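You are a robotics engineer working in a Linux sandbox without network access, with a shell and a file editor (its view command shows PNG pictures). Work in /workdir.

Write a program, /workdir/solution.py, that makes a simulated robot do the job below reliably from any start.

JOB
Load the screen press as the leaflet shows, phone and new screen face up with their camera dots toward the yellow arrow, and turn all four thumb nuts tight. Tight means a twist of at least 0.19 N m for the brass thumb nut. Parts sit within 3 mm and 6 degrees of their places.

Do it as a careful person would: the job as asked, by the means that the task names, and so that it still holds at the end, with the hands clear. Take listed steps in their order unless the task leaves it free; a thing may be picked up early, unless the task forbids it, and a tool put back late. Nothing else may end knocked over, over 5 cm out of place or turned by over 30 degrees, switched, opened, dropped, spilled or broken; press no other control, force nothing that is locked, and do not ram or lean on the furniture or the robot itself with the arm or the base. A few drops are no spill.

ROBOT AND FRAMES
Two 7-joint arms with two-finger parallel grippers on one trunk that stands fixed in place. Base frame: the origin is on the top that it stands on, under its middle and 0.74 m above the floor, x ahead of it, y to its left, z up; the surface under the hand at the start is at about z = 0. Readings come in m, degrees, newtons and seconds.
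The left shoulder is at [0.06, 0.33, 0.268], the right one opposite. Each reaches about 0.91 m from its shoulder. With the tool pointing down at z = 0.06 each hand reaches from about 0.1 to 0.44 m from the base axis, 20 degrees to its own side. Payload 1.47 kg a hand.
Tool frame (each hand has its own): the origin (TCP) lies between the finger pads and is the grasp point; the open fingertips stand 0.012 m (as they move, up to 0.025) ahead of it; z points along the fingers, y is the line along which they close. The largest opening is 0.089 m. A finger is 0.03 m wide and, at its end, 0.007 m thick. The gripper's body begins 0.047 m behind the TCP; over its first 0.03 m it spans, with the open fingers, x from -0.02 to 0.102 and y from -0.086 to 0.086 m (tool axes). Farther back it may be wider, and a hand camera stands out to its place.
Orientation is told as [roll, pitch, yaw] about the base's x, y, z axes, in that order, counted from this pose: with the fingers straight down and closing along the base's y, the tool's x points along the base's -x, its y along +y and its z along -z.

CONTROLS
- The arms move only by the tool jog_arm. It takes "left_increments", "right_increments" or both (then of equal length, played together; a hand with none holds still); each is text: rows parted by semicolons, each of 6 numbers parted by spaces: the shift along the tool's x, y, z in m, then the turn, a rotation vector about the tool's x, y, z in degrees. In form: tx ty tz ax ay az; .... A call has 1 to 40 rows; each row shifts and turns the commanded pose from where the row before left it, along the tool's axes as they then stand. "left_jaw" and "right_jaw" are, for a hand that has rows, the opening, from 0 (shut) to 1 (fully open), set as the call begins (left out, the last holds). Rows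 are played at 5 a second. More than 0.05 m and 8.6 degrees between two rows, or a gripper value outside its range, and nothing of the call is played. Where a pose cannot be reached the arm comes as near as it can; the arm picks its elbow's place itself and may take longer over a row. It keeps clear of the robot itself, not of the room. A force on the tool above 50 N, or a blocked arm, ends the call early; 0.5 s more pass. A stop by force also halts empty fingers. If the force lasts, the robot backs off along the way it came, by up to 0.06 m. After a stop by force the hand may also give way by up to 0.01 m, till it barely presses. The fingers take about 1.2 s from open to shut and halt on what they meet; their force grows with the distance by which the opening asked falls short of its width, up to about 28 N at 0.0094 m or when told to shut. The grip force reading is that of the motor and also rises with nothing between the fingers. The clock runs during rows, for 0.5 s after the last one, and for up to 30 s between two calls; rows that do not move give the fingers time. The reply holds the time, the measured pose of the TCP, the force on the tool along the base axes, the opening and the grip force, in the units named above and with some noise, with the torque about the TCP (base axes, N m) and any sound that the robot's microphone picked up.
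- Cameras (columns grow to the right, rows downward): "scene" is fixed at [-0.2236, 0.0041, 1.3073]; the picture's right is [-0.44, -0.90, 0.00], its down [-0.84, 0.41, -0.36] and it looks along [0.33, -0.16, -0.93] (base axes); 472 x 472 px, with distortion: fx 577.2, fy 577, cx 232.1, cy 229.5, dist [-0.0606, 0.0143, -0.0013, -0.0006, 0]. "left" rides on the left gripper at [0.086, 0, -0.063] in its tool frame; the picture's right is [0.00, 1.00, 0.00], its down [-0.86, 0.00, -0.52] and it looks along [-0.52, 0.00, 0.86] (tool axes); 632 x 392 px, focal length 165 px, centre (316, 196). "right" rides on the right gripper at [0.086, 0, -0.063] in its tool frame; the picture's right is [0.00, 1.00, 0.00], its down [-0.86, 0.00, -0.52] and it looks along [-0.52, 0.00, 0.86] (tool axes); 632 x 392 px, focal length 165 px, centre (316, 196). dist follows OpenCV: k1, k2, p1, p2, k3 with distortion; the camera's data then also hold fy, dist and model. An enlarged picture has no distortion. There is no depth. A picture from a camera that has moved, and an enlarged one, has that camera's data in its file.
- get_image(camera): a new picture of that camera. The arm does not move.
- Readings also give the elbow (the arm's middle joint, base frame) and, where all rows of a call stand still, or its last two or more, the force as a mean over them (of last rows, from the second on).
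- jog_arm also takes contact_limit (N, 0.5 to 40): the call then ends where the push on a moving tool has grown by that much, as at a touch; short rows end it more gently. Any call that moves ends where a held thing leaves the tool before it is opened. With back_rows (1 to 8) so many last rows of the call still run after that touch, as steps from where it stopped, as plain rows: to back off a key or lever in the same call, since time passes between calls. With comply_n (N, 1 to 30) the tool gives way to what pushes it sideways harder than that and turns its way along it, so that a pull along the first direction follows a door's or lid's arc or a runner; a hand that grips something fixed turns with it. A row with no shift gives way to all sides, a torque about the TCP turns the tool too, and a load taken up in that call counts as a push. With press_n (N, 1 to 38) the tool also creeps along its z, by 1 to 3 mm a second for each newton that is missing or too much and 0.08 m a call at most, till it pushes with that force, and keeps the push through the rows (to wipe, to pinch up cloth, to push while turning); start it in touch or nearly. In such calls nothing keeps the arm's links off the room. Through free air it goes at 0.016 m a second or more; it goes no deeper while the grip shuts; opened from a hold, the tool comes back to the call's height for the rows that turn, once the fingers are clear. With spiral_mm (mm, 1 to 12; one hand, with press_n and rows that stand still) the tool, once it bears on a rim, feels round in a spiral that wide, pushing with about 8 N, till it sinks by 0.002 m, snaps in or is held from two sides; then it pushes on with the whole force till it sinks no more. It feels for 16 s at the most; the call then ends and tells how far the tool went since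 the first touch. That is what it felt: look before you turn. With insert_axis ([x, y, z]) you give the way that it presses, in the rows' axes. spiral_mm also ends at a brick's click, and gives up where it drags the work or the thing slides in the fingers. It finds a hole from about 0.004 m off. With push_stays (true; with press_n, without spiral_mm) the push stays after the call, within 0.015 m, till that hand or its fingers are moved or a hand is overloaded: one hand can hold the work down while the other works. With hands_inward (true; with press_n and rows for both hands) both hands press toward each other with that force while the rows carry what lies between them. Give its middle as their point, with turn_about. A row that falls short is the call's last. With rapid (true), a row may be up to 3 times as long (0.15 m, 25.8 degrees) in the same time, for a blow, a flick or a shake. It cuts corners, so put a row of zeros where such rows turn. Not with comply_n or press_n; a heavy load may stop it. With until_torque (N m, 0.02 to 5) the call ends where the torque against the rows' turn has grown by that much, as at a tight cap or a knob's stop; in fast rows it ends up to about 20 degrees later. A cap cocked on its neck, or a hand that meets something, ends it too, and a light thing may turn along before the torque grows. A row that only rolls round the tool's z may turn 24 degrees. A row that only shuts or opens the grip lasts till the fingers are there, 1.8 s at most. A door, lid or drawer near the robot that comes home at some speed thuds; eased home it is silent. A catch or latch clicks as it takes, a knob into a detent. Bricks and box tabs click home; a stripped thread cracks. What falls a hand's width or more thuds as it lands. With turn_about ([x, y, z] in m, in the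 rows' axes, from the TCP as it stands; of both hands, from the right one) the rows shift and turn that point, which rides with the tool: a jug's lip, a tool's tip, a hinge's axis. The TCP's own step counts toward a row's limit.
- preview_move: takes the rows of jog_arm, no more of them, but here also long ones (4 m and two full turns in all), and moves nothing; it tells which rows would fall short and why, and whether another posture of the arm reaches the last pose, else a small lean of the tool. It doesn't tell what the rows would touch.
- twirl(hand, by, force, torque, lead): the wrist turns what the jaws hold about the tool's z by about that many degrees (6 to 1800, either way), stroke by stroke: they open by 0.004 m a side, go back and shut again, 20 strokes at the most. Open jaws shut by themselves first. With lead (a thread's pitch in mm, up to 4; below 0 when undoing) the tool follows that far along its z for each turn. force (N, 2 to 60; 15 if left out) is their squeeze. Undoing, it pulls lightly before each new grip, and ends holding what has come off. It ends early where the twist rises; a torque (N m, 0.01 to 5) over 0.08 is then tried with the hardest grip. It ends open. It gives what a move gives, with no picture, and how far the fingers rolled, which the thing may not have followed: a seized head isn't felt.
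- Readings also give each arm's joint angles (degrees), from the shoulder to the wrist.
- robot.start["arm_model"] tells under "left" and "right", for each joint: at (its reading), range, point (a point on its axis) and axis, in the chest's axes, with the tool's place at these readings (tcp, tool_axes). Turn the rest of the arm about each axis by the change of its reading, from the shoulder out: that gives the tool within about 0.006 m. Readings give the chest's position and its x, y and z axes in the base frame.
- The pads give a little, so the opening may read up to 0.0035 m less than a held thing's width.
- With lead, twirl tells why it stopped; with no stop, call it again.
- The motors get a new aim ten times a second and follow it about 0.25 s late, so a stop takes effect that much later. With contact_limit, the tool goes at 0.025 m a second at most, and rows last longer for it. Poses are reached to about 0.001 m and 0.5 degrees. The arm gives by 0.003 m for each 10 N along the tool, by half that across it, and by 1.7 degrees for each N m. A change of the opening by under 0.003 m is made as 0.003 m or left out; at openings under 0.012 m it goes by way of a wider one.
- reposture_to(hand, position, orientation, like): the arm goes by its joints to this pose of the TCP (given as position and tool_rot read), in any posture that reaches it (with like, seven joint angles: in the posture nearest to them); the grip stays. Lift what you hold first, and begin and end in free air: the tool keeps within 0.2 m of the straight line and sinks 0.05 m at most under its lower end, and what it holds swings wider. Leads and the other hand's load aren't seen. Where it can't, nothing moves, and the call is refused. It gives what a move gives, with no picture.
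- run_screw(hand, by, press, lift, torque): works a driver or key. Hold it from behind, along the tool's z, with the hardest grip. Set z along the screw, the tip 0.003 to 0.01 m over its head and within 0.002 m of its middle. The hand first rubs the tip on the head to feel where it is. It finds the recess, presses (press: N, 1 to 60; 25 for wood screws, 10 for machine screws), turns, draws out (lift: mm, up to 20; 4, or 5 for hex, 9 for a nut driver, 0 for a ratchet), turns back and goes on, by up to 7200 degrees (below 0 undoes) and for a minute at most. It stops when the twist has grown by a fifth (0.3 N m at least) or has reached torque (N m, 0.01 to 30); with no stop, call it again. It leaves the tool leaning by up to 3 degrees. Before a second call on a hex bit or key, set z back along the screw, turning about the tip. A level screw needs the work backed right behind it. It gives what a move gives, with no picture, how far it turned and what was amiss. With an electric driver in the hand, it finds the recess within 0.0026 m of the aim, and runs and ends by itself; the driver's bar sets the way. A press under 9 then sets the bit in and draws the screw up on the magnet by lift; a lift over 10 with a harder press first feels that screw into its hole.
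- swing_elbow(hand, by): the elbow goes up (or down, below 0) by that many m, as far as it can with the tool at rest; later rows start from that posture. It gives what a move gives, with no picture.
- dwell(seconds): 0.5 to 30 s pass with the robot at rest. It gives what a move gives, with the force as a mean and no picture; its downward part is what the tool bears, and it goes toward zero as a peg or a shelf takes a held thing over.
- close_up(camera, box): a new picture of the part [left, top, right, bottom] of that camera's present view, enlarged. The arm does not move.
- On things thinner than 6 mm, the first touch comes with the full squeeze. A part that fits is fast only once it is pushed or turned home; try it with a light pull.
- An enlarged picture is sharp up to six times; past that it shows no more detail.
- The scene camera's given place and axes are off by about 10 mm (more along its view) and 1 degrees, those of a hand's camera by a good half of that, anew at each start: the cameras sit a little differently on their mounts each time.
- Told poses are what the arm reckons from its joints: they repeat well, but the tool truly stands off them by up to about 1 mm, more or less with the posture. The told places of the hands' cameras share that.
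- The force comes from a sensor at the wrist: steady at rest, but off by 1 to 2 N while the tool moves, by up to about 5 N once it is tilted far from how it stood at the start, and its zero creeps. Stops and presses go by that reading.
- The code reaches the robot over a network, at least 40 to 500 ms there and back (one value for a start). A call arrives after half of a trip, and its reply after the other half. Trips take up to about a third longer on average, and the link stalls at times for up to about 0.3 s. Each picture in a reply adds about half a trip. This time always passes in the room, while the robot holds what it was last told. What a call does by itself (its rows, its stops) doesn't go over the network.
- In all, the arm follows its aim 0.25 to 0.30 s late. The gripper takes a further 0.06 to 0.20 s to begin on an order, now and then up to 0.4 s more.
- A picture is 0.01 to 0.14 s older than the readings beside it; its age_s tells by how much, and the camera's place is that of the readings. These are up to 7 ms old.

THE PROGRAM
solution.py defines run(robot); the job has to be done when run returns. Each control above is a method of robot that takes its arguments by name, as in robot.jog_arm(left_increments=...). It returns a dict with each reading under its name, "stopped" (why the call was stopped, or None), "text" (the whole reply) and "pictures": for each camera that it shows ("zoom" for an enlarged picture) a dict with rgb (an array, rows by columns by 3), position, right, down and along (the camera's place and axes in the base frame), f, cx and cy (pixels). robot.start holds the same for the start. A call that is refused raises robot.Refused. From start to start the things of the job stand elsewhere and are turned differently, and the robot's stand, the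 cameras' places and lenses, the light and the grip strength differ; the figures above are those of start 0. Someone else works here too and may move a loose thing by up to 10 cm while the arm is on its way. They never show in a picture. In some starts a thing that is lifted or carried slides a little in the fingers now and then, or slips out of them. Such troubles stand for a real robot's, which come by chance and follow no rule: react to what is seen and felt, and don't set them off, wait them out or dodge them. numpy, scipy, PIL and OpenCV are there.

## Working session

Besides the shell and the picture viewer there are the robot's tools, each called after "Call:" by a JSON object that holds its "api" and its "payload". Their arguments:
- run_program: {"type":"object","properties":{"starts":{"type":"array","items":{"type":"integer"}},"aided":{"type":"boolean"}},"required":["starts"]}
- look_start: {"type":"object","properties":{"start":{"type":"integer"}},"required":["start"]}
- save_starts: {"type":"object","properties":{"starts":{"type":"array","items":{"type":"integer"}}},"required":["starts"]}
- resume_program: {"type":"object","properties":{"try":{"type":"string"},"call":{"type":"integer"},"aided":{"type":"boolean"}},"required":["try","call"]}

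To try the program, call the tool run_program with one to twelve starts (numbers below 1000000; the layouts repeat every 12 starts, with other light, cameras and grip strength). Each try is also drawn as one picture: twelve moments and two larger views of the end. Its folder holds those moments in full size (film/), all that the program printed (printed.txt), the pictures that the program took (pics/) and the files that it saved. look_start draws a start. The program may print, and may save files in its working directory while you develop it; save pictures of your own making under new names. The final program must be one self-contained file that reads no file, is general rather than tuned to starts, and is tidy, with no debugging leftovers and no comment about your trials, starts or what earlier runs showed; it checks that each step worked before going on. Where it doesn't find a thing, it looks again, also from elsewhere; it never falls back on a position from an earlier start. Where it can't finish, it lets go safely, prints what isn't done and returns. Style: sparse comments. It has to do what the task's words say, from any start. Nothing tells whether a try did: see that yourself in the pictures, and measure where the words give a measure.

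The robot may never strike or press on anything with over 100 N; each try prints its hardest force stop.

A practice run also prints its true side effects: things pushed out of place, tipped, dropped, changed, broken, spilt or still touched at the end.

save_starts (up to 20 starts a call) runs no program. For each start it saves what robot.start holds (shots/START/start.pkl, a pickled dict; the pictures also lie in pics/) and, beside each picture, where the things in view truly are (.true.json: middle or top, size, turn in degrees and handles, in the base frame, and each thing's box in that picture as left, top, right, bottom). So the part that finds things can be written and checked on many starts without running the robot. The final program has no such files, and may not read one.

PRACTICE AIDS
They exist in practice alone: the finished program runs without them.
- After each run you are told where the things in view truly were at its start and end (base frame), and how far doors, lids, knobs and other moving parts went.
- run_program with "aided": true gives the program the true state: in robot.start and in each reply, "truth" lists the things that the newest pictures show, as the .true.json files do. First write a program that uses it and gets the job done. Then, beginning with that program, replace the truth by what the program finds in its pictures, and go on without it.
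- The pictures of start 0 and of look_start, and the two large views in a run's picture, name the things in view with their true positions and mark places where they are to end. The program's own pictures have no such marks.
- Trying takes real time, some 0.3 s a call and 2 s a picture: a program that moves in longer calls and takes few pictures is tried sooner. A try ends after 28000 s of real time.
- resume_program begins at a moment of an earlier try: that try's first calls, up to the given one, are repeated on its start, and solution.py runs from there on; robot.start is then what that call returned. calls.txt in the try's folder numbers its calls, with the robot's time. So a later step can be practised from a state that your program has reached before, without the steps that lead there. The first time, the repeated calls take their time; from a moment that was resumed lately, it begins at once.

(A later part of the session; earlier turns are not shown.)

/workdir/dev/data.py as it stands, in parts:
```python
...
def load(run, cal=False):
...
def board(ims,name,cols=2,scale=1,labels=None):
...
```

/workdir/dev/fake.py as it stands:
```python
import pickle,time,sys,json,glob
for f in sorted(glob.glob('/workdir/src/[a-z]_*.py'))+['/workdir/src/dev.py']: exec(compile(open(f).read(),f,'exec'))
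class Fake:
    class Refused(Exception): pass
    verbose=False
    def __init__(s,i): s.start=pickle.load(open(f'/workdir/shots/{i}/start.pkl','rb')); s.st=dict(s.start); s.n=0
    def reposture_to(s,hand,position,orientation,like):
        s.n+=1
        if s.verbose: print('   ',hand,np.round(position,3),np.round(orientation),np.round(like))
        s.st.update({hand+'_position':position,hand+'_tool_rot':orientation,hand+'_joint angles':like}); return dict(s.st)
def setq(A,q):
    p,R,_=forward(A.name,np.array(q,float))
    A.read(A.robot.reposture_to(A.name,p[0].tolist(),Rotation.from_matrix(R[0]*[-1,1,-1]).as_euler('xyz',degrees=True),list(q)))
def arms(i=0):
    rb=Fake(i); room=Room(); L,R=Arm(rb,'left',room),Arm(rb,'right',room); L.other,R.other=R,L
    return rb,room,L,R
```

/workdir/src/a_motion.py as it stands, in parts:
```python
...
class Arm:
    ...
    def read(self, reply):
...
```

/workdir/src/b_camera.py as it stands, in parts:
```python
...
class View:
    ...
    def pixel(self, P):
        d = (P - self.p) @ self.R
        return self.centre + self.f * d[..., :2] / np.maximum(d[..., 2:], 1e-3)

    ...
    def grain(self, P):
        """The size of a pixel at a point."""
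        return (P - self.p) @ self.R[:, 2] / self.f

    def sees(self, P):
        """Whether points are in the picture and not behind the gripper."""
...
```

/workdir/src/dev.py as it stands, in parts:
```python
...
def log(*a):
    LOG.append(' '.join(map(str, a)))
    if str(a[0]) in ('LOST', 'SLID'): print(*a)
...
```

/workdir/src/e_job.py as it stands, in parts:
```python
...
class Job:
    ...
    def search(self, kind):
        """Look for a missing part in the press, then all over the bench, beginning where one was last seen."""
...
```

Call:
{"api": "run_program", "payload": {"starts": [83,84,85,86,87,88,89,90,91,92,93,94], "aided": false}}

```text
start 83: the program ran to its end; ended at 2285 s after 1210 calls; force stops 0; side effects: none; picture: runs/037_start83/film.png
truly, at the start (base frame, m): blue bed mat middle [0.177, -0.055, 0.015], turned -90.0 degrees; purple phone body middle [0.177, 0.035, 0.017], turned -90.0 degrees; new glass screen middle [0.192, -0.302, 0.014], turned -90.0 degrees; yellow cushion pad middle [0.192, -0.392, 0.015], turned -90.0 degrees; silver pressure plate middle [0.192, -0.482, 0.017], turned -90.0 degrees; red stop peg middle [0.396, -0.201, 0.016], turned -71.0 degrees; white spacer sleeve middle [0.368, -0.135, 0.012], turned -15.0 degrees; red stop peg middle [0.401, 0.182, 0.016], turned 76.0 degrees; white spacer sleeve middle [0.271, 0.162, 0.012], turned -125.0 degrees; red stop peg middle [0.175, 0.109, 0.016], turned -71.0 degrees; white spacer sleeve middle [0.219, 0.148, 0.012], turned -3.0 degrees; red stop peg middle [0.396, -0.01, 0.016], turned 108.0 degrees; white spacer sleeve middle [0.366, -0.199, 0.012], turned 76.0 degrees; green cross bar middle [0.35, -0.328, 0.017], turned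 -89.0 degrees; green cross bar middle [0.392, -0.327, 0.017], turned -89.0 degrees; orange job token middle [0.124, 0.167, 0.016], turned -76.0 degrees
truly, at the end (base frame, m): blue bed mat middle [0.231, -0.173, 0.018], turned -90.0 degrees; purple phone body middle [0.232, -0.173, 0.023], turned -90.0 degrees; new glass screen middle [0.231, -0.173, 0.028], turned -90.0 degrees; yellow cushion pad middle [0.231, -0.172, 0.031], turned -90.0 degrees; silver pressure plate middle [0.23, -0.172, 0.037], turned 90.0 degrees; red stop peg middle [0.165, -0.191, 0.022], turned -46.0 degrees; white spacer sleeve middle [0.276, -0.221, 0.028], turned 156.0 degrees; red stop peg middle [0.298, -0.154, 0.022], turned 31.0 degrees; white spacer sleeve middle [0.276, -0.123, 0.028], turned 119.0 degrees; red stop peg middle [0.257, -0.139, 0.022], turned -150.0 degrees; white spacer sleeve middle [0.186, -0.123, 0.028], turned -29.0 degrees; red stop peg middle [0.206, -0.206, 0.022], turned -171.0 degrees; white spacer sleeve middle [0.186, -0.222, 0.028], turned -135.0 degrees; green cross bar middle [0.186, -0.173, 0.045], turned -90.0 degrees; green cross bar middle [0.277, -0.172, 0.045], turned -90.0 degrees; orange job token middle [0.152, -0.13, 0.019], turned -85.0 degrees
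LOST cushion pad [ 0.2437 -0.3289  0.1252]
LOST thumb nut [ 0.0808 -0.5797  0.1133]
Counter({'stopped in row 5 (right hand): the held th': 2})

start 84: the program ran to its end; ended at 2282 s after 1098 calls; force stops 0; side effects: none; picture: runs/037_start84/film.png
truly, at the start (base frame, m): blue bed mat middle [0.158, -0.048, 0.015], turned -97.0 degrees; purple phone body middle [0.169, 0.041, 0.017], turned -97.0 degrees; new glass screen middle [0.204, -0.288, 0.014], turned -88.0 degrees; yellow cushion pad middle [0.207, -0.378, 0.015], turned -88.0 degrees; silver pressure plate middle [0.209, -0.468, 0.017], turned -88.0 degrees; red stop peg middle [0.144, 0.192, 0.016], turned 143.0 degrees; white spacer sleeve middle [0.41, 0.131, 0.012], turned -44.0 degrees; red stop peg middle [0.35, 0.111, 0.016], turned 143.0 degrees; white spacer sleeve middle [0.367, -0.12, 0.012], turned -63.0 degrees; red stop peg middle [0.41, 0.028, 0.016], turned -141.0 degrees; white spacer sleeve middle [0.397, -0.193, 0.012], turned 171.0 degrees; red stop peg middle [0.068, -0.218, 0.016], turned -106.0 degrees; white spacer sleeve middle [0.284, 0.131, 0.012], turned 174.0 degrees; green cross bar middle [0.311, -0.332, 0.017], turned -90.0 degrees; green cross bar middle [0.353, -0.332, 0.017], turned -90.0 degrees; orange job token middle [0.186, 0.144, 0.016], turned -82.0 degrees
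truly, at the end (base frame, m): purple phone body middle [0.231, -0.172, 0.023], turned -90.0 degrees; new glass screen middle [0.231, -0.171, 0.028], turned -89.0 degrees; yellow cushion pad middle [0.231, -0.171, 0.031], turned -90.0 degrees; silver pressure plate middle [0.232, -0.172, 0.037], turned -90.0 degrees; white spacer sleeve middle [0.186, -0.123, 0.028], turned -81.0 degrees; red stop peg middle [0.258, -0.138, 0.022], turned 32.0 degrees; white spacer sleeve middle [0.277, -0.221, 0.028], turned 106.0 degrees; red stop peg middle [0.206, -0.206, 0.022], turned 113.0 degrees; white spacer sleeve middle [0.187, -0.22, 0.028], turned 2.0 degrees; red stop peg middle [0.165, -0.19, 0.022], turned -149.0 degrees; white spacer sleeve middle [0.277, -0.123, 0.028], turned -162.0 degrees; green cross bar middle [0.277, -0.173, 0.045], turned -90.0 degrees; green cross bar middle [0.187, -0.172, 0.045], turned -90.0 degrees; orange job token middle [0.152, -0.13, 0.019], turned -62.0 degrees; brass thumb nut middle [0.187, -0.221, 0.055], turned -55.0 degrees; brass thumb nut middle [0.187, -0.123, 0.055], turned 115.0 degrees
Counter({'the white sleeve has moved': 1})

start 85: the program ran to its end; ended at 2243 s after 1113 calls; force stops 0; side effects: none; picture: runs/037_start85/film.png
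truly, at the start (base frame, m): blue bed mat middle [0.18, -0.038, 0.015], turned -77.0 degrees; purple phone body middle [0.16, 0.05, 0.017], turned -77.0 degrees; new glass screen middle [0.191, -0.292, 0.014], turned -89.0 degrees; yellow cushion pad middle [0.192, -0.382, 0.015], turned -89.0 degrees; silver pressure plate middle [0.193, -0.472, 0.017], turned -89.0 degrees; red stop peg middle [0.287, 0.178, 0.016], turned 96.0 degrees; white spacer sleeve middle [0.399, 0.088, 0.012], turned 40.0 degrees; red stop peg middle [0.367, -0.127, 0.016], turned -165.0 degrees; white spacer sleeve middle [0.231, 0.165, 0.012], turned 122.0 degrees; red stop peg middle [0.304, 0.118, 0.016], turned 75.0 degrees; white spacer sleeve middle [0.334, 0.153, 0.012], turned -42.0 degrees; red stop peg middle [0.409, -0.086, 0.016], turned 143.0 degrees; white spacer sleeve middle [0.387, -0.187, 0.012], turned -34.0 degrees; green cross bar middle [0.298, -0.343, 0.017], turned -91.0 degrees; green cross bar middle [0.34, -0.343, 0.017], turned -91.0 degrees; orange job token middle [0.146, 0.139, 0.016], turned -92.0 degrees
truly, at the end (base frame, m): blue bed mat middle [0.232, -0.172, 0.018], turned -90.0 degrees; purple phone body middle [0.232, -0.171, 0.023], turned -90.0 degrees; new glass screen middle [0.233, -0.17, 0.028], turned -91.0 degrees; yellow cushion pad middle [0.231, -0.171, 0.031], turned -91.0 degrees; silver pressure plate middle [0.233, -0.173, 0.037], turned -91.0 degrees; red stop peg middle [0.299, -0.154, 0.022], turned 63.0 degrees; white spacer sleeve middle [0.277, -0.222, 0.028], turned 154.0 degrees; red stop peg middle [0.165, -0.19, 0.022], turned -139.0 degrees; white spacer sleeve middle [0.276, -0.123, 0.028], turned -8.0 degrees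; red stop peg middle [0.258, -0.138, 0.022], turned 117.0 degrees; white spacer sleeve middle [0.187, -0.123, 0.028], turned -82.0 degrees; red stop peg middle [0.206, -0.206, 0.022], turned 137.0 degrees; white spacer sleeve middle [0.187, -0.221, 0.028], turned 155.0 degrees; green cross bar middle [0.277, -0.173, 0.045], turned -90.0 degrees; green cross bar middle [0.187, -0.171, 0.045], turned -90.0 degrees; orange job token middle [0.152, -0.131, 0.019], turned -102.0 degrees
Counter({'the phone does not go in': 1})

start 86: the program ran to its end; ended at 2478 s after 1474 calls; force stops 0; side effects: none; picture: runs/037_start86/film.png
truly, at the start (base frame, m): blue bed mat middle [0.192, -0.042, 0.015], turned -90.0 degrees; purple phone body middle [0.192, 0.048, 0.017], turned -90.0 degrees; new glass screen middle [0.196, -0.318, 0.014], turned -91.0 degrees; yellow cushion pad middle [0.194, -0.408, 0.015], turned -91.0 degrees; silver pressure plate middle [0.192, -0.498, 0.017], turned -91.0 degrees; white spacer sleeve middle [0.197, 0.182, 0.012], turned -122.0 degrees; white spacer sleeve middle [0.143, 0.258, 0.012], turned -56.0 degrees; red stop peg middle [0.437, 0.121, 0.016], turned 4.0 degrees; white spacer sleeve middle [0.406, 0.068, 0.012], turned 43.0 degrees; white spacer sleeve middle [0.374, -0.219, 0.012], turned -68.0 degrees; green cross bar middle [0.309, -0.321, 0.017], turned -94.0 degrees; green cross bar middle [0.351, -0.324, 0.017], turned -94.0 degrees; orange job token middle [0.082, 0.068, 0.016], turned -107.0 degrees; brass thumb nut middle [0.437, -0.381, 0.007], turned 83.0 degrees; brass thumb nut middle [-0.013, -0.218, 0.007], turned -101.0 degrees; brass thumb nut middle [0.323, -0.437, 0.012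], turned 121.0 degrees
truly, at the end (base frame, m): blue bed mat middle [0.231, -0.173, 0.018], turned -90.0 degrees; purple phone body middle [0.232, -0.171, 0.023], turned -89.0 degrees; new glass screen middle [0.234, -0.171, 0.028], turned -90.0 degrees; yellow cushion pad middle [0.231, -0.171, 0.031], turned -90.0 degrees; silver pressure plate middle [0.232, -0.172, 0.037], turned -90.0 degrees; white spacer sleeve middle [0.629, 0.302, 0.007], turned -77.0 degrees; red stop peg middle [0.165, -0.19, 0.022], turned 49.0 degrees; white spacer sleeve middle [0.277, -0.221, 0.028], turned 47.0 degrees; red stop peg middle [0.258, -0.138, 0.022], turned -151.0 degrees; white spacer sleeve middle [0.187, -0.221, 0.028], turned 168.0 degrees; red stop peg middle [0.206, -0.206, 0.022], turned -37.0 degrees; white spacer sleeve middle [0.187, -0.123, 0.028], turned -48.0 degrees; green cross bar middle [0.309, -0.321, 0.017], turned -94.0 degrees; green cross bar middle [0.351, -0.324, 0.017], turned -94.0 degrees; orange job token middle [0.082, 0.068, 0.016], turned -107.0 degrees; brass thumb nut middle [0.437, -0.381, 0.007], turned 83.0 degrees
LOST pressure plate [ 0.1926 -0.497   0.1238]
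LOST pressure plate [ 0.1927 -0.4959  0.1195]
LOST white sleeve [0.5419 0.3645 0.3446]
Stopped: no white sleeve is to be found where it can be gripped. Not done: 1 x white sleeve, 2 x cross bar, 4 x thumb nut, 1 x job token.
Counter({'there is no way to grip the white sleeve': 6, 'stopped in row 6 (right hand): the held th': 1, 'stopped in row 5 (right hand): the held th': 1, 'the white sleeve has moved': 1, 'stopped (left hand): the held thing left t': 1})

start 87: the program ran to its end; ended at 2166 s after 1041 calls; force stops 0; side effects: none; picture: runs/037_start87/film.png
truly, at the start (base frame, m): blue bed mat middle [0.149, -0.043, 0.015], turned -99.0 degrees; purple phone body middle [0.164, 0.046, 0.017], turned -99.0 degrees; new glass screen middle [0.185, -0.286, 0.014], turned -90.0 degrees; yellow cushion pad middle [0.185, -0.376, 0.015], turned -90.0 degrees; silver pressure plate middle [0.186, -0.466, 0.017], turned -90.0 degrees; red stop peg middle [0.397, -0.095, 0.016], turned -47.0 degrees; white spacer sleeve middle [0.436, 0.146, 0.012], turned 135.0 degrees; red stop peg middle [0.401, -0.257, 0.016], turned 118.0 degrees; white spacer sleeve middle [0.271, -0.058, 0.012], turned -147.0 degrees; red stop peg middle [0.415, 0.008, 0.016], turned -9.0 degrees; white spacer sleeve middle [0.314, 0.219, 0.012], turned 121.0 degrees; red stop peg middle [0.402, 0.06, 0.016], turned -92.0 degrees; white spacer sleeve middle [0.4, -0.148, 0.012], turned -17.0 degrees; green cross bar middle [0.296, -0.334, 0.017], turned -86.0 degrees; green cross bar middle [0.337, -0.331, 0.017], turned -86.0 degrees; orange job token middle [0.343, 0.159, 0.016], turned -80.0 degrees
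truly, at the end (base frame, m): blue bed mat middle [0.231, -0.173, 0.018], turned -90.0 degrees; purple phone body middle [0.232, -0.173, 0.023], turned -90.0 degrees; new glass screen middle [0.231, -0.172, 0.028], turned -89.0 degrees; yellow cushion pad middle [0.231, -0.172, 0.031], turned -89.0 degrees; silver pressure plate middle [0.233, -0.173, 0.037], turned -90.0 degrees; red stop peg middle [0.206, -0.206, 0.022], turned -27.0 degrees; white spacer sleeve middle [0.187, -0.123, 0.028], turned 91.0 degrees; red stop peg middle [0.165, -0.19, 0.022], turned 159.0 degrees; white spacer sleeve middle [0.187, -0.221, 0.028], turned 93.0 degrees; red stop peg middle [0.258, -0.139, 0.022], turned -14.0 degrees; white spacer sleeve middle [0.277, -0.122, 0.028], turned -9.0 degrees; red stop peg middle [0.299, -0.154, 0.022], turned -117.0 degrees; white spacer sleeve middle [0.276, -0.221, 0.028], turned 154.0 degrees; green cross bar middle [0.186, -0.173, 0.045], turned -90.0 degrees; green cross bar middle [0.276, -0.172, 0.045], turned -90.0 degrees; orange job token middle [0.152, -0.129, 0.019], turned -108.0 degrees
Counter()

start 88: the program ran to its end; ended at 3256 s after 1538 calls; force stops 0; side effects: none; picture: runs/037_start88/film.png
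truly, at the start (base frame, m): blue bed mat middle [0.192, -0.042, 0.015], turned -90.0 degrees; purple phone body middle [0.192, 0.048, 0.017], turned -90.0 degrees; new glass screen middle [0.195, -0.319, 0.014], turned -88.0 degrees; yellow cushion pad middle [0.198, -0.409, 0.015], turned -88.0 degrees; silver pressure plate middle [0.201, -0.499, 0.017], turned -88.0 degrees; red stop peg middle [0.355, -0.101, 0.016], turned 157.0 degrees; red stop peg middle [0.453, 0.07, 0.016], turned 65.0 degrees; white spacer sleeve middle [0.4, 0.111, 0.012], turned 138.0 degrees; red stop peg middle [0.377, -0.147, 0.016], turned -130.0 degrees; white spacer sleeve middle [0.23, 0.201, 0.012], turned -171.0 degrees; white spacer sleeve middle [0.407, -0.127, 0.012], turned -102.0 degrees; green cross bar middle [0.32, -0.329, 0.017], turned -84.0 degrees; green cross bar middle [0.362, -0.324, 0.017], turned -84.0 degrees; orange job token middle [0.14, 0.151, 0.016], turned -80.0 degrees; brass thumb nut middle [0.437, -0.572, 0.007], turned 56.0 degrees; brass thumb nut middle [0.371, -0.216, 0.007], turned 109.0 degrees
truly, at the end (base frame, m): blue bed mat middle [0.231, -0.171, 0.018], turned -90.0 degrees; purple phone body middle [0.231, -0.173, 0.023], turned -90.0 degrees; new glass screen middle [0.233, -0.171, 0.028], turned -90.0 degrees; yellow cushion pad middle [0.231, -0.171, 0.031], turned -90.0 degrees; silver pressure plate middle [0.232, -0.173, 0.037], turned -90.0 degrees; red stop peg middle [0.206, -0.206, 0.022], turned 154.0 degrees; white spacer sleeve middle [0.187, -0.123, 0.028], turned 100.0 degrees; red stop peg middle [0.165, -0.19, 0.022], turned -99.0 degrees; white spacer sleeve middle [0.186, -0.221, 0.028], turned 91.0 degrees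; green cross bar middle [0.186, -0.172, 0.045], turned -90.0 degrees; green cross bar middle [0.276, -0.173, 0.045], turned -90.0 degrees; orange job token middle [0.14, 0.151, 0.016], turned -80.0 degrees; brass thumb nut middle [0.187, -0.221, 0.055], turned 95.0 degrees; brass thumb nut middle [0.277, -0.221, 0.055], turned 51.0 degrees; brass thumb nut middle [0.041, -0.409, 0.007], turned -49.0 degrees; brass thumb nut middle [0.187, -0.123, 0.055], turned 165.0 degrees
LOST thumb nut [ 0.2713 -0.1438  0.1325]
Stopped: no thumb nut is to be found where it can be gripped. Not done: 1 x thumb nut, 1 x job token.
Counter({'there is no way to grip the thumb nut': 12, 'stopped in row 6 (right hand): the held th': 1})

start 89: the program ran to its end; ended at 2063 s after 1011 calls; force stops 0; side effects: none; picture: runs/037_start89/film.png
truly, at the start (base frame, m): blue bed mat middle [0.194, -0.057, 0.015], turned -88.0 degrees; purple phone body middle [0.191, 0.033, 0.017], turned -88.0 degrees; new glass screen middle [0.192, -0.302, 0.014], turned -90.0 degrees; yellow cushion pad middle [0.192, -0.392, 0.015], turned -90.0 degrees; silver pressure plate middle [0.192, -0.482, 0.017], turned -90.0 degrees; red stop peg middle [0.104, -0.177, 0.016], turned 12.0 degrees; white spacer sleeve middle [0.391, -0.243, 0.012], turned 28.0 degrees; red stop peg middle [0.369, -0.142, 0.016], turned 75.0 degrees; white spacer sleeve middle [0.088, 0.098, 0.012], turned 96.0 degrees; red stop peg middle [0.355, -0.211, 0.016], turned -55.0 degrees; white spacer sleeve middle [0.339, 0.095, 0.017], turned 125.0 degrees; red stop peg middle [0.306, -0.078, 0.016], turned 171.0 degrees; white spacer sleeve middle [0.41, -0.29, 0.012], turned -179.0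 degrees; green cross bar middle [0.311, -0.332, 0.017], turned -90.0 degrees; green cross bar middle [0.353, -0.332, 0.017], turned -90.0 degrees; orange job token middle [0.29, 0.165, 0.016], turned -98.0 degrees
truly, at the end (base frame, m): blue bed mat middle [0.231, -0.172, 0.018], turned -90.0 degrees; purple phone body middle [0.231, -0.172, 0.023], turned -90.0 degrees; new glass screen middle [0.231, -0.171, 0.028], turned -90.0 degrees; yellow cushion pad middle [0.232, -0.17, 0.031], turned -90.0 degrees; silver pressure plate middle [0.233, -0.173, 0.037], turned -90.0 degrees; red stop peg middle [0.206, -0.205, 0.022], turned 7.0 degrees; white spacer sleeve middle [0.277, -0.22, 0.028], turned -140.0 degrees; red stop peg middle [0.258, -0.138, 0.022], turned -9.0 degrees; white spacer sleeve middle [0.277, -0.122, 0.028], turned -4.0 degrees; red stop peg middle [0.165, -0.19, 0.022], turned -21.0 degrees; white spacer sleeve middle [0.187, -0.123, 0.028], turned 75.0 degrees; red stop peg middle [0.299, -0.154, 0.022], turned 163.0 degrees; white spacer sleeve middle [0.186, -0.221, 0.028], turned 26.0 degrees; green cross bar middle [0.277, -0.172, 0.045], turned -90.0 degrees; green cross bar middle [0.186, -0.171, 0.045], turned -90.0 degrees; orange job token middle [0.151, -0.13, 0.019], turned -109.0 degrees
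Counter()

start 90: the program ran to its end; ended at 2272 s after 1116 calls; force stops 0; side effects: none; picture: runs/037_start90/film.png
truly, at the start (base frame, m): blue bed mat middle [0.129, -0.029, 0.015], turned -95.0 degrees; purple phone body middle [0.137, 0.061, 0.017], turned -95.0 degrees; new glass screen middle [0.188, -0.299, 0.014], turned -88.0 degrees; yellow cushion pad middle [0.192, -0.389, 0.015], turned -88.0 degrees; silver pressure plate middle [0.196, -0.479, 0.017], turned -88.0 degrees; red stop peg middle [0.418, -0.008, 0.016], turned -38.0 degrees; white spacer sleeve middle [0.239, -0.008, 0.012], turned 97.0 degrees; red stop peg middle [0.422, -0.04, 0.016], turned 74.0 degrees; white spacer sleeve middle [0.405, 0.09, 0.012], turned 78.0 degrees; red stop peg middle [0.416, -0.251, 0.016], turned 66.0 degrees; white spacer sleeve middle [0.423, -0.317, 0.012], turned 174.0 degrees; red stop peg middle [0.408, -0.104, 0.016], turned -17.0 degrees; white spacer sleeve middle [0.134, 0.153, 0.012], turned 119.0 degrees; green cross bar middle [0.311, -0.363, 0.017], turned -85.0 degrees; green cross bar middle [0.353, -0.36, 0.017], turned -85.0 degrees; orange job token middle [0.252, 0.124, 0.016], turned -108.0 degrees
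truly, at the end (base frame, m): blue bed mat middle [0.231, -0.172, 0.018], turned -90.0 degrees; purple phone body middle [0.231, -0.173, 0.023], turned -90.0 degrees; new glass screen middle [0.233, -0.173, 0.028], turned -89.0 degrees; yellow cushion pad middle [0.231, -0.172, 0.031], turned -89.0 degrees; silver pressure plate middle [0.233, -0.173, 0.037], turned -90.0 degrees; red stop peg middle [0.298, -0.154, 0.022], turned -58.0 degrees; white spacer sleeve middle [0.276, -0.222, 0.028], turned -133.0 degrees; red stop peg middle [0.258, -0.139, 0.022], turned -6.0 degrees; white spacer sleeve middle [0.186, -0.123, 0.028], turned 34.0 degrees; red stop peg middle [0.165, -0.19, 0.022], turned 112.0 degrees; white spacer sleeve middle [0.186, -0.221, 0.028], turned 3.0 degrees; red stop peg middle [0.206, -0.206, 0.022], turned 24.0 degrees; green cross bar middle [0.186, -0.172, 0.045], turned -90.0 degrees; green cross bar middle [0.276, -0.172, 0.045], turned -90.0 degrees; orange job token middle [0.153, -0.13, 0.019], turned -103.0 degrees; brass thumb nut middle [0.277, -0.221, 0.055], turned -25.0 degrees
Counter({'the white sleeve has moved': 1})

start 91: the program ran to its end; ended at 2636 s after 1243 calls; force stops 0; side effects: none; picture: runs/037_start91/film.png
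truly, at the start (base frame, m): blue bed mat middle [0.192, -0.042, 0.015], turned -90.0 degrees; purple phone body middle [0.192, 0.048, 0.017], turned -90.0 degrees; new glass screen middle [0.192, -0.302, 0.014], turned -90.0 degrees; yellow cushion pad middle [0.192, -0.392, 0.015], turned -90.0 degrees; silver pressure plate middle [0.192, -0.482, 0.017], turned -90.0 degrees; red stop peg middle [0.285, 0.121, 0.016], turned 177.0 degrees; white spacer sleeve middle [0.387, -0.215, 0.012], turned 132.0 degrees; red stop peg middle [0.207, 0.215, 0.016], turned 124.0 degrees; white spacer sleeve middle [0.084, -0.024, 0.012], turned 150.0 degrees; red stop peg middle [0.085, -0.226, 0.016], turned 0.0 degrees; white spacer sleeve middle [0.234, 0.117, 0.012], turned 165.0 degrees; red stop peg middle [0.071, 0.11, 0.016], turned -13.0 degrees; white spacer sleeve middle [0.412, 0.011, 0.012], turned 8.0 degrees; green cross bar middle [0.352, -0.326, 0.017], turned -104.0 degrees; green cross bar middle [0.393, -0.336, 0.017], turned -104.0 degrees; orange job token middle [0.279, 0.185, 0.016], turned -122.0 degrees
truly, at the end (base frame, m): blue bed mat middle [0.231, -0.172, 0.018], turned -90.0 degrees; purple phone body middle [0.232, -0.172, 0.023], turned -90.0 degrees; new glass screen middle [0.232, -0.171, 0.028], turned -90.0 degrees; yellow cushion pad middle [0.231, -0.171, 0.031], turned -89.0 degrees; silver pressure plate middle [0.233, -0.172, 0.037], turned -90.0 degrees; red stop peg middle [0.258, -0.138, 0.022], turned 65.0 degrees; white spacer sleeve middle [0.188, -0.221, 0.028], turned -23.0 degrees; white spacer sleeve middle [0.277, -0.123, 0.028], turned -170.0 degrees; red stop peg middle [0.165, -0.19, 0.022], turned -45.0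 degrees; white spacer sleeve middle [0.187, -0.123, 0.028], turned 139.0 degrees; red stop peg middle [0.206, -0.206, 0.022], turned 102.0 degrees; white spacer sleeve middle [0.277, -0.222, 0.028], turned 124.0 degrees; green cross bar middle [0.277, -0.171, 0.045], turned -90.0 degrees; green cross bar middle [0.187, -0.171, 0.045], turned -90.0 degrees; orange job token middle [0.152, -0.13, 0.019], turned -131.0 degrees; brass thumb nut middle [0.277, -0.123, 0.055], turned -98.0 degrees
LOST thumb nut [ 0.3392 -0.5613  0.1252]
Counter({'stopped in row 6 (right hand): the held th': 1})

start 92: the program ran to its end; ended at 2840 s after 1531 calls; force stops 0; side effects: none; picture: runs/037_start92/film.png
truly, at the start (base frame, m): blue bed mat middle [0.166, -0.048, 0.015], turned -98.0 degrees; purple phone body middle [0.178, 0.041, 0.017], turned -98.0 degrees; new glass screen middle [0.192, -0.302, 0.014], turned -90.0 degrees; yellow cushion pad middle [0.192, -0.392, 0.015], turned -90.0 degrees; silver pressure plate middle [0.192, -0.482, 0.017], turned -90.0 degrees; red stop peg middle [0.406, -0.195, 0.016], turned 41.0 degrees; white spacer sleeve middle [0.22, 0.257, 0.012], turned -44.0 degrees; red stop peg middle [0.393, -0.227, 0.016], turned 47.0 degrees; white spacer sleeve middle [0.396, -0.096, 0.012], turned 115.0 degrees; red stop peg middle [0.325, 0.104, 0.021], turned 5.0 degrees; white spacer sleeve middle [0.366, -0.174, 0.012], turned 102.0 degrees; red stop peg middle [0.419, -0.346, 0.016], turned 39.0 degrees; white spacer sleeve middle [0.467, 0.035, 0.012], turned 154.0 degrees; green cross bar middle [0.31, -0.324, 0.017], turned -90.0 degrees; green cross bar middle [0.352, -0.324, 0.017], turned -90.0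 degrees; orange job token middle [0.219, 0.169, 0.016], turned -95.0 degrees
truly, at the end (base frame, m): blue bed mat middle [0.232, -0.172, 0.018], turned -90.0 degrees; purple phone body middle [0.232, -0.172, 0.023], turned -90.0 degrees; new glass screen middle [0.234, -0.171, 0.028], turned -90.0 degrees; yellow cushion pad middle [0.232, -0.171, 0.031], turned -90.0 degrees; silver pressure plate middle [0.233, -0.173, 0.037], turned -91.0 degrees; red stop peg middle [0.258, -0.138, 0.022], turned 45.0 degrees; white spacer sleeve middle [0.277, -0.221, 0.028], turned -81.0 degrees; red stop peg middle [0.206, -0.205, 0.022], turned 100.0 degrees; white spacer sleeve middle [0.187, -0.221, 0.028], turned -41.0 degrees; red stop peg middle [0.299, -0.154, 0.022], turned -27.0 degrees; white spacer sleeve middle [0.187, -0.124, 0.028], turned 106.0 degrees; red stop peg middle [0.165, -0.19, 0.022], turned 94.0 degrees; white spacer sleeve middle [0.277, -0.123, 0.028], turned 137.0 degrees; green cross bar middle [0.277, -0.173, 0.045], turned -90.0 degrees; green cross bar middle [0.188, -0.172, 0.045], turned -90.0 degrees; orange job token middle [0.152, -0.131, 0.019], turned -105.0 degrees
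SLID 2.1 0.002
LOST thumb nut [ 0.3459 -0.3773  0.1316]
Counter({'the fingers do not close on the thumb nut': 4, 'stopped in row 8 (right hand): the held th': 1, 'the thumb nut is not where it was': 1})

start 93: the program ran to its end; ended at 2253 s after 1154 calls; force stops 0; side effects: none; picture: runs/037_start93/film.png
truly, at the start (base frame, m): blue bed mat middle [0.192, -0.042, 0.015], turned -90.0 degrees; purple phone body middle [0.192, 0.048, 0.017], turned -90.0 degrees; new glass screen middle [0.192, -0.302, 0.014], turned -90.0 degrees; yellow cushion pad middle [0.192, -0.392, 0.015], turned -90.0 degrees; silver pressure plate middle [0.192, -0.482, 0.017], turned -90.0 degrees; red stop peg middle [0.379, -0.145, 0.016], turned -96.0 degrees; white spacer sleeve middle [0.399, -0.049, 0.017], turned 103.0 degrees; red stop peg middle [0.284, 0.137, 0.016], turned 170.0 degrees; white spacer sleeve middle [0.408, -0.181, 0.012], turned -119.0 degrees; red stop peg middle [0.367, -0.112, 0.016], turned 49.0 degrees; white spacer sleeve middle [0.028, -0.139, 0.012], turned -3.0 degrees; red stop peg middle [0.174, 0.198, 0.016], turned -7.0 degrees; green cross bar middle [0.305, -0.324, 0.017], turned -85.0 degrees; green cross bar middle [0.346, -0.32, 0.017], turned -85.0 degrees; orange job token middle [0.226, 0.181, 0.016], turned -92.0 degrees; brass thumb nut middle [0.105, -0.589, 0.007], turned 106.0 degrees
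truly, at the end (base frame, m): blue bed mat middle [0.232, -0.172, 0.018], turned -90.0 degrees; purple phone body middle [0.233, -0.173, 0.023], turned -90.0 degrees; new glass screen middle [0.232, -0.172, 0.028], turned -90.0 degrees; yellow cushion pad middle [0.23, -0.172, 0.031], turned -91.0 degrees; silver pressure plate middle [0.233, -0.172, 0.037], turned -90.0 degrees; red stop peg middle [0.165, -0.19, 0.022], turned -78.0 degrees; white spacer sleeve middle [0.277, -0.123, 0.028], turned 158.0 degrees; red stop peg middle [0.258, -0.138, 0.022], turned -149.0 degrees; white spacer sleeve middle [0.187, -0.222, 0.028], turned 149.0 degrees; red stop peg middle [0.206, -0.206, 0.022], turned 45.0 degrees; white spacer sleeve middle [0.187, -0.123, 0.028], turned -46.0 degrees; white spacer sleeve middle [0.276, -0.221, 0.028], turned 88.0 degrees; green cross bar middle [0.188, -0.172, 0.045], turned -90.0 degrees; green cross bar middle [0.278, -0.173, 0.045], turned -90.0 degrees; orange job token middle [0.152, -0.129, 0.019], turned -57.0 degrees; brass thumb nut middle [0.187, -0.221, 0.055], turned 160.0 degrees
LOST thumb nut [ 0.1883 -0.2225  0.1039]
Counter({'stopped in row 3 (right hand): the held th': 1, 'the thumb nut has moved': 1})

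start 94: the program ran to its end; ended at 2270 s after 1044 calls; force stops 0; side effects: none; picture: runs/037_start94/film.png
truly, at the start (base frame, m): blue bed mat middle [0.195, -0.041, 0.015], turned -91.0 degrees; purple phone body middle [0.198, 0.049, 0.017], turned -91.0 degrees; new glass screen middle [0.195, -0.294, 0.014], turned -92.0 degrees; yellow cushion pad middle [0.192, -0.384, 0.015], turned -92.0 degrees; silver pressure plate middle [0.188, -0.474, 0.017], turned -92.0 degrees; white spacer sleeve middle [0.099, -0.069, 0.012], turned 10.0 degrees; red stop peg middle [0.297, 0.224, 0.016], turned -61.0 degrees; white spacer sleeve middle [0.041, 0.109, 0.012], turned -167.0 degrees; red stop peg middle [0.331, 0.119, 0.016], turned 155.0 degrees; white spacer sleeve middle [0.405, 0.085, 0.012], turned 166.0 degrees; green cross bar middle [0.303, -0.337, 0.017], turned -90.0 degrees; green cross bar middle [0.345, -0.337, 0.017], turned -90.0 degrees; orange job token middle [0.295, 0.174, 0.016], turned -78.0 degrees; brass thumb nut middle [0.398, -0.523, 0.007], turned 166.0 degrees; brass thumb nut middle [0.294, -0.576, 0.007], turned 69.0 degrees; brass thumb nut middle [0.133, -0.579, 0.007], turned 55.0 degrees
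truly, at the end (base frame, m): blue bed mat middle [0.231, -0.171, 0.018], turned -90.0 degrees; purple phone body middle [0.232, -0.172, 0.023], turned -90.0 degrees; new glass screen middle [0.232, -0.171, 0.028], turned -90.0 degrees; yellow cushion pad middle [0.233, -0.171, 0.031], turned -90.0 degrees; silver pressure plate middle [0.233, -0.171, 0.037], turned -90.0 degrees; red stop peg middle [0.206, -0.205, 0.022], turned 120.0 degrees; white spacer sleeve middle [0.187, -0.221, 0.028], turned 170.0 degrees; red stop peg middle [0.299, -0.154, 0.022], turned -99.0 degrees; white spacer sleeve middle [0.187, -0.122, 0.028], turned 153.0 degrees; red stop peg middle [0.258, -0.138, 0.022], turned 45.0 degrees; red stop peg middle [0.165, -0.19, 0.022], turned 124.0 degrees; white spacer sleeve middle [0.277, -0.221, 0.028], turned -136.0 degrees; green cross bar middle [0.277, -0.173, 0.045], turned -89.0 degrees; green cross bar middle [0.187, -0.172, 0.045], turned -90.0 degrees; orange job token middle [0.152, -0.129, 0.019], turned -88.0 degrees; brass thumb nut middle [0.187, -0.123, 0.055], turned -126.0 degrees
Counter()
```

```bash
cd /workdir; cp solution.py old/solution_037.py; cp -r src old/src_037; for s in 83 84 85 87 89 90 91 92 93 94; do echo -n "$s: "; grep "twirl" runs/037_start$s/log.txt | sed -E 's/.*fingers rolled: ([0-9.-]+).*(torque asked).*/\1T/; s/.*fingers rolled: ([0-9.-]+).*/\1/' | tr '\n' ' '; echo; done; grep twirl runs/037_start83/log.txt | tail -2 | cut -c1-420; ls runs/037_start83; cat runs/037_start83/printed.txt | head
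```

```text
83: 1050.0 1050.0 112.0T 1080.0 1080.0 1.0T 1080.0 1043.0T 1080.0 1080.0 1.0T 0.0T 21.0T 63.0T 20.0T 1.0T 21.0T 
84: 1050.0 1050.0 82.0T 1080.0 1080.0 1.0T 1080.0 1080.0 43.0T 1080.0 1080.0 10.0T 1.0T 11.0T 1.0T 
85: 1050.0 1050.0 118.0T 1080.0 1080.0 43.0T 1080.0 1080.0 1.0T 1080.0 1080.0 11.0T 22.0T 1.0T 10.0T 
87: 1050.0 1050.0 83.0T 1080.0 1080.0 21.0T 232.0 1080.0 888.0T 1080.0 1080.0 44.0T 1.0T 54.0T 1.0T 213.0T 1.0T 1.0T 1.0T 
89: 1050.0 1050.0 119.0T 1080.0 1080.0 20.0T 1080.0 1080.0 44.0T 1080.0 1080.0 20.0T 20.0T 44.0T 42.0T 
90: 1050.0 1050.0 82.0T 1080.0 1080.0 1.0T 1080.0 1080.0 1.0T 1080.0 1080.0 10.0T 10.0T 10.0T 1.0T 
91: 1050.0 1050.0 83.0T 1080.0 1080.0 10.0T 282.0 1080.0 782.0T 1080.0 1080.0 10.0T 1.0T 20.0T 1.0T 
92: 1050.0 1050.0 119.0T 1080.0 1080.0 20.0T 727.0 1080.0 373.0T 1080.0 1080.0 20.0T 10.0T 1.0T 36.0T 
93: 1050.0 1050.0 83.0T 1080.0 1080.0 1.0T 1080.0 1080.0 1.0T 1080.0 1080.0 10.0T 11.0T 1.0T 1.0T 
94: 1050.0 1050.0 119.0T 1080.0 1080.0 54.0T 1080.0 1080.0 10.0T 1080.0 1080.0 10.0T 1.0T 1.0T 17.0T 
   twirl 60 [ 0.5 -0.1 -0. ] [ 135.  -62.  -66.  168.  119.  -67. -116.] ['fingers rolled: 1.0', 'strokes: 2', 'stopped: the twist at the wrist rose to the torque asked for'] 2186.3 1.0
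   twirl 10 [-0.   0.4 -1. ] [128. -46. -80. 151. 122. -57. -73.] ['fingers rolled: 21.0', 'strokes: 2', 'stopped: the twist at the wrist rose to the torque asked for'] 2212.8 21.0
calls.txt
film
film.png
log.txt
pics
printed.txt
snaps.pkl
solution.py
views.pkl
LOST cushion pad [ 0.2437 -0.3289  0.1252]
LOST thumb nut [ 0.0808 -0.5797  0.1133]
Counter({'stopped in row 5 (right hand): the held th': 2})
```

```bash
cd /workdir; cat > dev/lg.py <<'EOF'
import sys,re,glob
f=glob.glob(f'/workdir/runs/*_start{sys.argv[1]}')[-1]+'/log.txt'
L=[l.rstrip() for l in open(f) if not l.startswith(('preview','refused','   mark','   held','  peg','   twirl','PRESS'))]
L=[re.sub(r' +',' ',re.sub(r'np\.(float64|True_|False_)(\(([^)]*)\))?',lambda m:m[3] or m[1][0],l).replace('array','')).replace('[ ','[').replace(' ]',']').replace('0.','.') for l in L]
pat,nth,n=sys.argv[2],int(sys.argv[3]),int(sys.argv[4]); w=int(sys.argv[5]) if len(sys.argv)>5 else 170
k0=[k for k,l in enumerate(L) if re.search(pat,l)][nth]
for k in range(k0,min(len(L),k0+n)): print(k,L[k][:w])
EOF
python dev/lg.py 81 'DROP white' 0 48; echo; python dev/lg.py 80 '^survey' 0 14
```

```text
103 DROP white sleeve [.24 -.198 .126] call 662
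104 TROUBLE forced drop
105 LOST white sleeve [.237 -.1989 .1252]
106 search white sleeve [.237 -.199 .125] 3 call 674 [(([.2694, -.2777, .007]), ([-.16, .99, .]), .73, True), (([.2694, -.2777, .007]), ([-.16, .99, .]), .73, True), (([.2694
107  truth [([.271, -.278, .007], 90)]
108 over white sleeve [.269 -.278 .007] 3 call 683 [(([.2701, -.2778, .007]), ([-.18, .98, .]), .7, True), (([.2701, -.2778, .007]), ([-.18, .98, .]), .7, True), (([.2701, -.
109  truth [([.271, -.278, .007], 90)]
110 white sleeve [.27 -.278 .007] [-.18 .98 .] .7 try 1 call 683
111  take right [1. -5. 3.] [12. -. 19.7] .025 .0381 True [135. -65. -102. 132. 131. -77. -119.]
112  touched 5.0 [.6 -.4 3.8] [.4 -.8 .5]
113 TROUBLE the fingers meet something beside the white sleeve
114 over white sleeve [.27 -.278 .007] 3 call 701 [(([.2702, -.278 , .007]), ([.19, -.98, .]), .66, True), (([.2702, -.278 , .007]), ([-.19, .98, .]), .66, True), (([.2702, -
115  truth [([.271, -.278, .007], 90)]
116 white sleeve [.27 -.278 .007] [.19 -.98 .] .66 try 2 call 701
117  take right [-168. . .] [. . 18.9] .025 .0381 True [112. -25. -83. 154. 136. -38. 56.]
118  touched 4.6 [.3 -.5 3.4] [.2 -.3 1.2]
119 TROUBLE the fingers meet something beside the white sleeve
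120 over white sleeve [.27 -.278 .007] 3 call 719 [(([.2703, -.278 , .007]), ([-.18, .98, .]), .65, True), (([.2703, -.278 , .007]), ([-.18, .98, .]), .65, True), (([.2703, -
121  truth [([.271, -.278, .007], 90)]
122 white sleeve [.27 -.278 .007] [-.18 .98 .] .65 try 3 call 719
123  take right [-8. . -.] [. . 19.] .014 .0189 True [116. -5. -81. 159. 114. -56. -1.]
124  touched 8.4 [.3 . 8.] [.4 .1 1.6]
125 TROUBLE the fingers meet something beside the white sleeve
126 over white sleeve [.27 -.278 .007] 3 call 738 [(([.2703, -.278 , .007]), ([.2 , -.98, .]), .65, True), (([.2703, -.278 , .007]), ([.2 , -.98, .]), .65, True), (([.2703, -
127  truth [([.271, -.278, .007], 90)]
128 white sleeve [.408 -.181 .012] [. . 1.] .92 try 1 call 738
129  seen right [.4073 -.1807 .0122] [-.2 -.2 .1] .93 2 1
130  near [-135. -. -.] [-.1 -.2 .3] .83 [. -. .1] .89 [153. -48. -109. 119. 124. -58. 3.]
131  lower True [.2 -.1 47.2] [.1 -.1 -.1]
132  spiral [.7 .3 .] [.6 .4 2.3] it sank and bears again, or i
133  seated 70 [136. -6. -72. 171. 113. -63. -123.]
134  check white sleeve [-.8 -. .] .6 .72 True
135 white sleeve [.026 -.139 .012] [. . 1.] .83 try 1 call 772
136  seen right [.0264 -.1384 .012] [.2 .1 -.1] .9 2 1
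137  near [15. -. .] [.2 -.1 .2] .91 [-. -.1 -.] .89 [151. -6. -46. 154. 172. -3. -82.]
138  lower True [-.3 . 46.3] [-.1 .1 -.1]
139  spiral [1.9 -2.2 -2.] [.6 -.9 4.5] it sank and bears again, or i
140  seated 110 [137. -12. -108. 146. 161. -32. 115.]
141  check white sleeve [.3 -.1 .2] 1.3 .74 True
142 white sleeve [.399 -.049 .017] [. . 1.] .93 try 1 call 811
143  seen right [.3982 -.049 .0173] [-.7 -.2 .5] .94 2 1
144  near [-135. -. .] [-.4 -.2 .3] .95 [-. . -.1] .93 [174. -66. -102. 102. 112. -75. 46.]
145  lower True [.2 .2 1.4] [.5 -.3 .]
146  spiral [1.4 .3 -.5] [2.1 -1.5 7.4] it sank and bears again, or i
147  seated -110 [166. -5. -87. 151. 116. -57. 59.]
148  check white sleeve [. .2 .2] .4 .75 True
149 white sleeve [.27 -.278 .007] [.2 -.98 .] .65 try 4 call 846
150  take right [-169. -6. 29.] [-12. -. 19.7] .025 .0383 True [136. -63. -104. 132. 132. -76. 59.]

4 survey {'red peg': 1}
5 red peg [.421 -.345 .016] [. . 1.] .63 try 1 call 77
6  seen right [.4214 -.3447 .0153] [.2 .4 -.4] .82 2 1
7  near [-135. -. .] [-.2 -.7 -.4] .91 [.1 -.3 -.6] .76 [129. -37. -114. 122. 135. -51. -3.]
8  lower True [-.1 .4 8.8] [-.3 .6 -.]
9  spiral [-2. .7 -.7] [-2.1 .2 6.4] it sank and bears again, or i
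10  seated -80 [129. -14. -64. 16. 153. -29. -1.]
11  check red peg [-.9 1.2 -.2] .3 .71 True
12 red peg [.324 .104 .021] [. . 1.] .83 try 1 call 110
13  seen left [.3243 .1041 .021] [.8 .2 -.3] .71 2 1
14  near [-6. . .] [.5 -.5 -.6] .77 [.1 -.1 -.8] .67 [12. -34. -83. 15. -49. 47. 16.]
15  lower True [.5 .2 -.2] [.4 .4 .]
16  seated -150 [92. 32. -19. 108. 14. 43. -84.]
17  check red peg [.9 .8 -.2] .2 .55 True
```

```bash
cd /workdir; python dev/lg.py 81 'try 4 call 846' 0 34 140 | grep -v truth; python dev/lg.py 80 'GIVEN UP red' 0 1; grep -E "^(search|over) red" runs/036_start80/log.txt | cut -c1-200 | sed -E 's/array|np.float64//g' | head -8
cat > dev/t40.py <<'EOF'
exec(open('/workdir/dev/data.py').read())
ims=[]
def at(run,tag,k,p,r):
    V,E=load(run,True); vs=[v for v in V if v.tag.startswith(tag) and v.sees(np.array(p))]
    vs=[vs[i] for i in k]
    for v in vs:
        uv=v.pixel(np.array(p)); s=130/(r/v.grain(np.array(p)))
        ims.append(255*(cv2.warpAffine(v.rgb,np.array([[s,0,130-s*uv[0]],[0,s,130-s*uv[1]]]),(260,260),flags=cv2.INTER_CUBIC)/255.)**.8)
at('036_start81','over white',[0,1],[.27,-.278,.007],.06)
at('036_start80','survey',[0,-1],[.393,-.227,.016],.05)
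at('036_start72','over cushion',[0,1],[.24,-.194,.047],.09)
at('036_start75','over bed',[0,1],[.204,-.154,.03],.09)
at('036_start76','over bed',[0,1],[.232,-.17,.03],.09)
at('036_start79','over new',[0,1],[.234,-.206,.043],.09)
board(ims,'a',4)
EOF
python dev/t40.py
```

```text
149 white sleeve [.27 -.278 .007] [.2 -.98 .] .65 try 4 call 846
150  take right [-169. -6. 29.] [-12. -. 19.7] .025 .0383 True [136. -63. -104. 132. 132. -76. 59.]
151  touched 6.1 [.4 .4 4.9] [.8 -.4 .5]
152 TROUBLE the fingers meet something beside the white sleeve
153 over white sleeve [.27 -.278 .007] 3 call 863 [(([.2701, -.2782, .007]), ([.19, -.98, .]), .68, True), (([.2701, -.2782, .007]), ([.19, -.98
155 white sleeve [.27 -.278 .007] [.19 -.98 .] .68 try 5 call 863
156  take right [11. -. -.] [. . 18.9] .025 .0383 True [118. -62. -82. 16. 108. -66. -94.]
157  touched 4.6 [-.2 -.5 3.3] [.7 -.2 1.2]
158 TROUBLE the fingers meet something beside the white sleeve
159 over white sleeve [.27 -.278 .007] 3 call 877 [(([.2704, -.2781, .007]), ([-.19, .98, .]), .68, True), (([.2704, -.2781, .007]), ([.19, -.98
161 white sleeve [.27 -.278 .007] [-.19 .98 .] .68 try 6 call 877
162  take right [-79. . .] [12. -. 19.] .014 .0192 True [115. -29. -82. 155. 132. -39. -26.]
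163  touched 4.6 [-.3 .4 4.2] [.5 -.1 .9]
164 TROUBLE the fingers meet something beside the white sleeve
165 over white sleeve [.27 -.278 .007] 3 call 896 [(([.2702, -.2781, .007]), ([.18, -.98, .]), .7, True), (([.2702, -.2781, .007]), ([-.18, .98,
167 search white sleeve [.27 -.278 .007] 3 call 905 [(([.2698, -.2783, .007]), ([-.17, .99, .]), .81, False), (([.2698, -.2783, .007]), ([.17, -
169 over white sleeve [.277 -.222 .045] 3 call 914 [(([.2703, -.2781, .007]), ([-.18, .98, .]), .68, False), (([.2703, -.2781, .007]), ([-.18, .
171  check pressure plate [-2.1 -.2 .2] .5 .75 True
172 AUDIT 4 []
173  check white sleeve [. . .] .0 .0 True
174  check white sleeve [. . .] .0 .0 True
175  check white sleeve [1.1 -.5 -.1] .2 .24 True
176  check white sleeve [-.2 -. -.2] .2 .57 True
177 cross bar [.305 -.324 .016] [. . 1.] .73 try 1 call 932
178  seen right [.3056 -.3231 .0147] [.2 .8 -1.7] .77 2 1
179  take right [-84. . .] [. . 22.] .018 .0313 True [108. -62. -83. 153. 11. -69. -16.]
180  lower True [.7 -.3 -.9] [-. -.3 1.5]
181  seated -90 [143. -34. -73. 158. 131. -45. 23.]
182  check cross bar [-.8 -1.7 -.2] .1 .67 True
40 GIVEN UP red peg
search red peg [ 0.28 -0.54  0.18] 3 call 209 []
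search red peg [ 0.19 -0.51  0.  ] 3 call 218 []
search red peg [ 0.38 -0.51  0.  ] 3 call 227 [(([ 0.2701, -0.3474,  0.0482]), ([ 0.36, -0.69,  0.63]), (0.42), True), (([ 0.2747, -0.3547,  0.0557]), ([ 0.37, -0.56,  0.
over red peg [ 0.27  -0.347  0.048] 3 call 236 []
search red peg [ 0.19 -0.7   0.  ] 3 call 245 []
search red peg [ 0.38 -0.7   0.  ] 3 call 254 []
search red peg [ 0.19 -0.32  0.  ] 3 call 264 [(([ 0.209 , -0.2037,  0.0267]), ([-0.  , -0.15,  0.99]), (0.58), False), (([ 0.209 , -0.204 ,  0.0273]), ([-0.01, -0.15,  0
```

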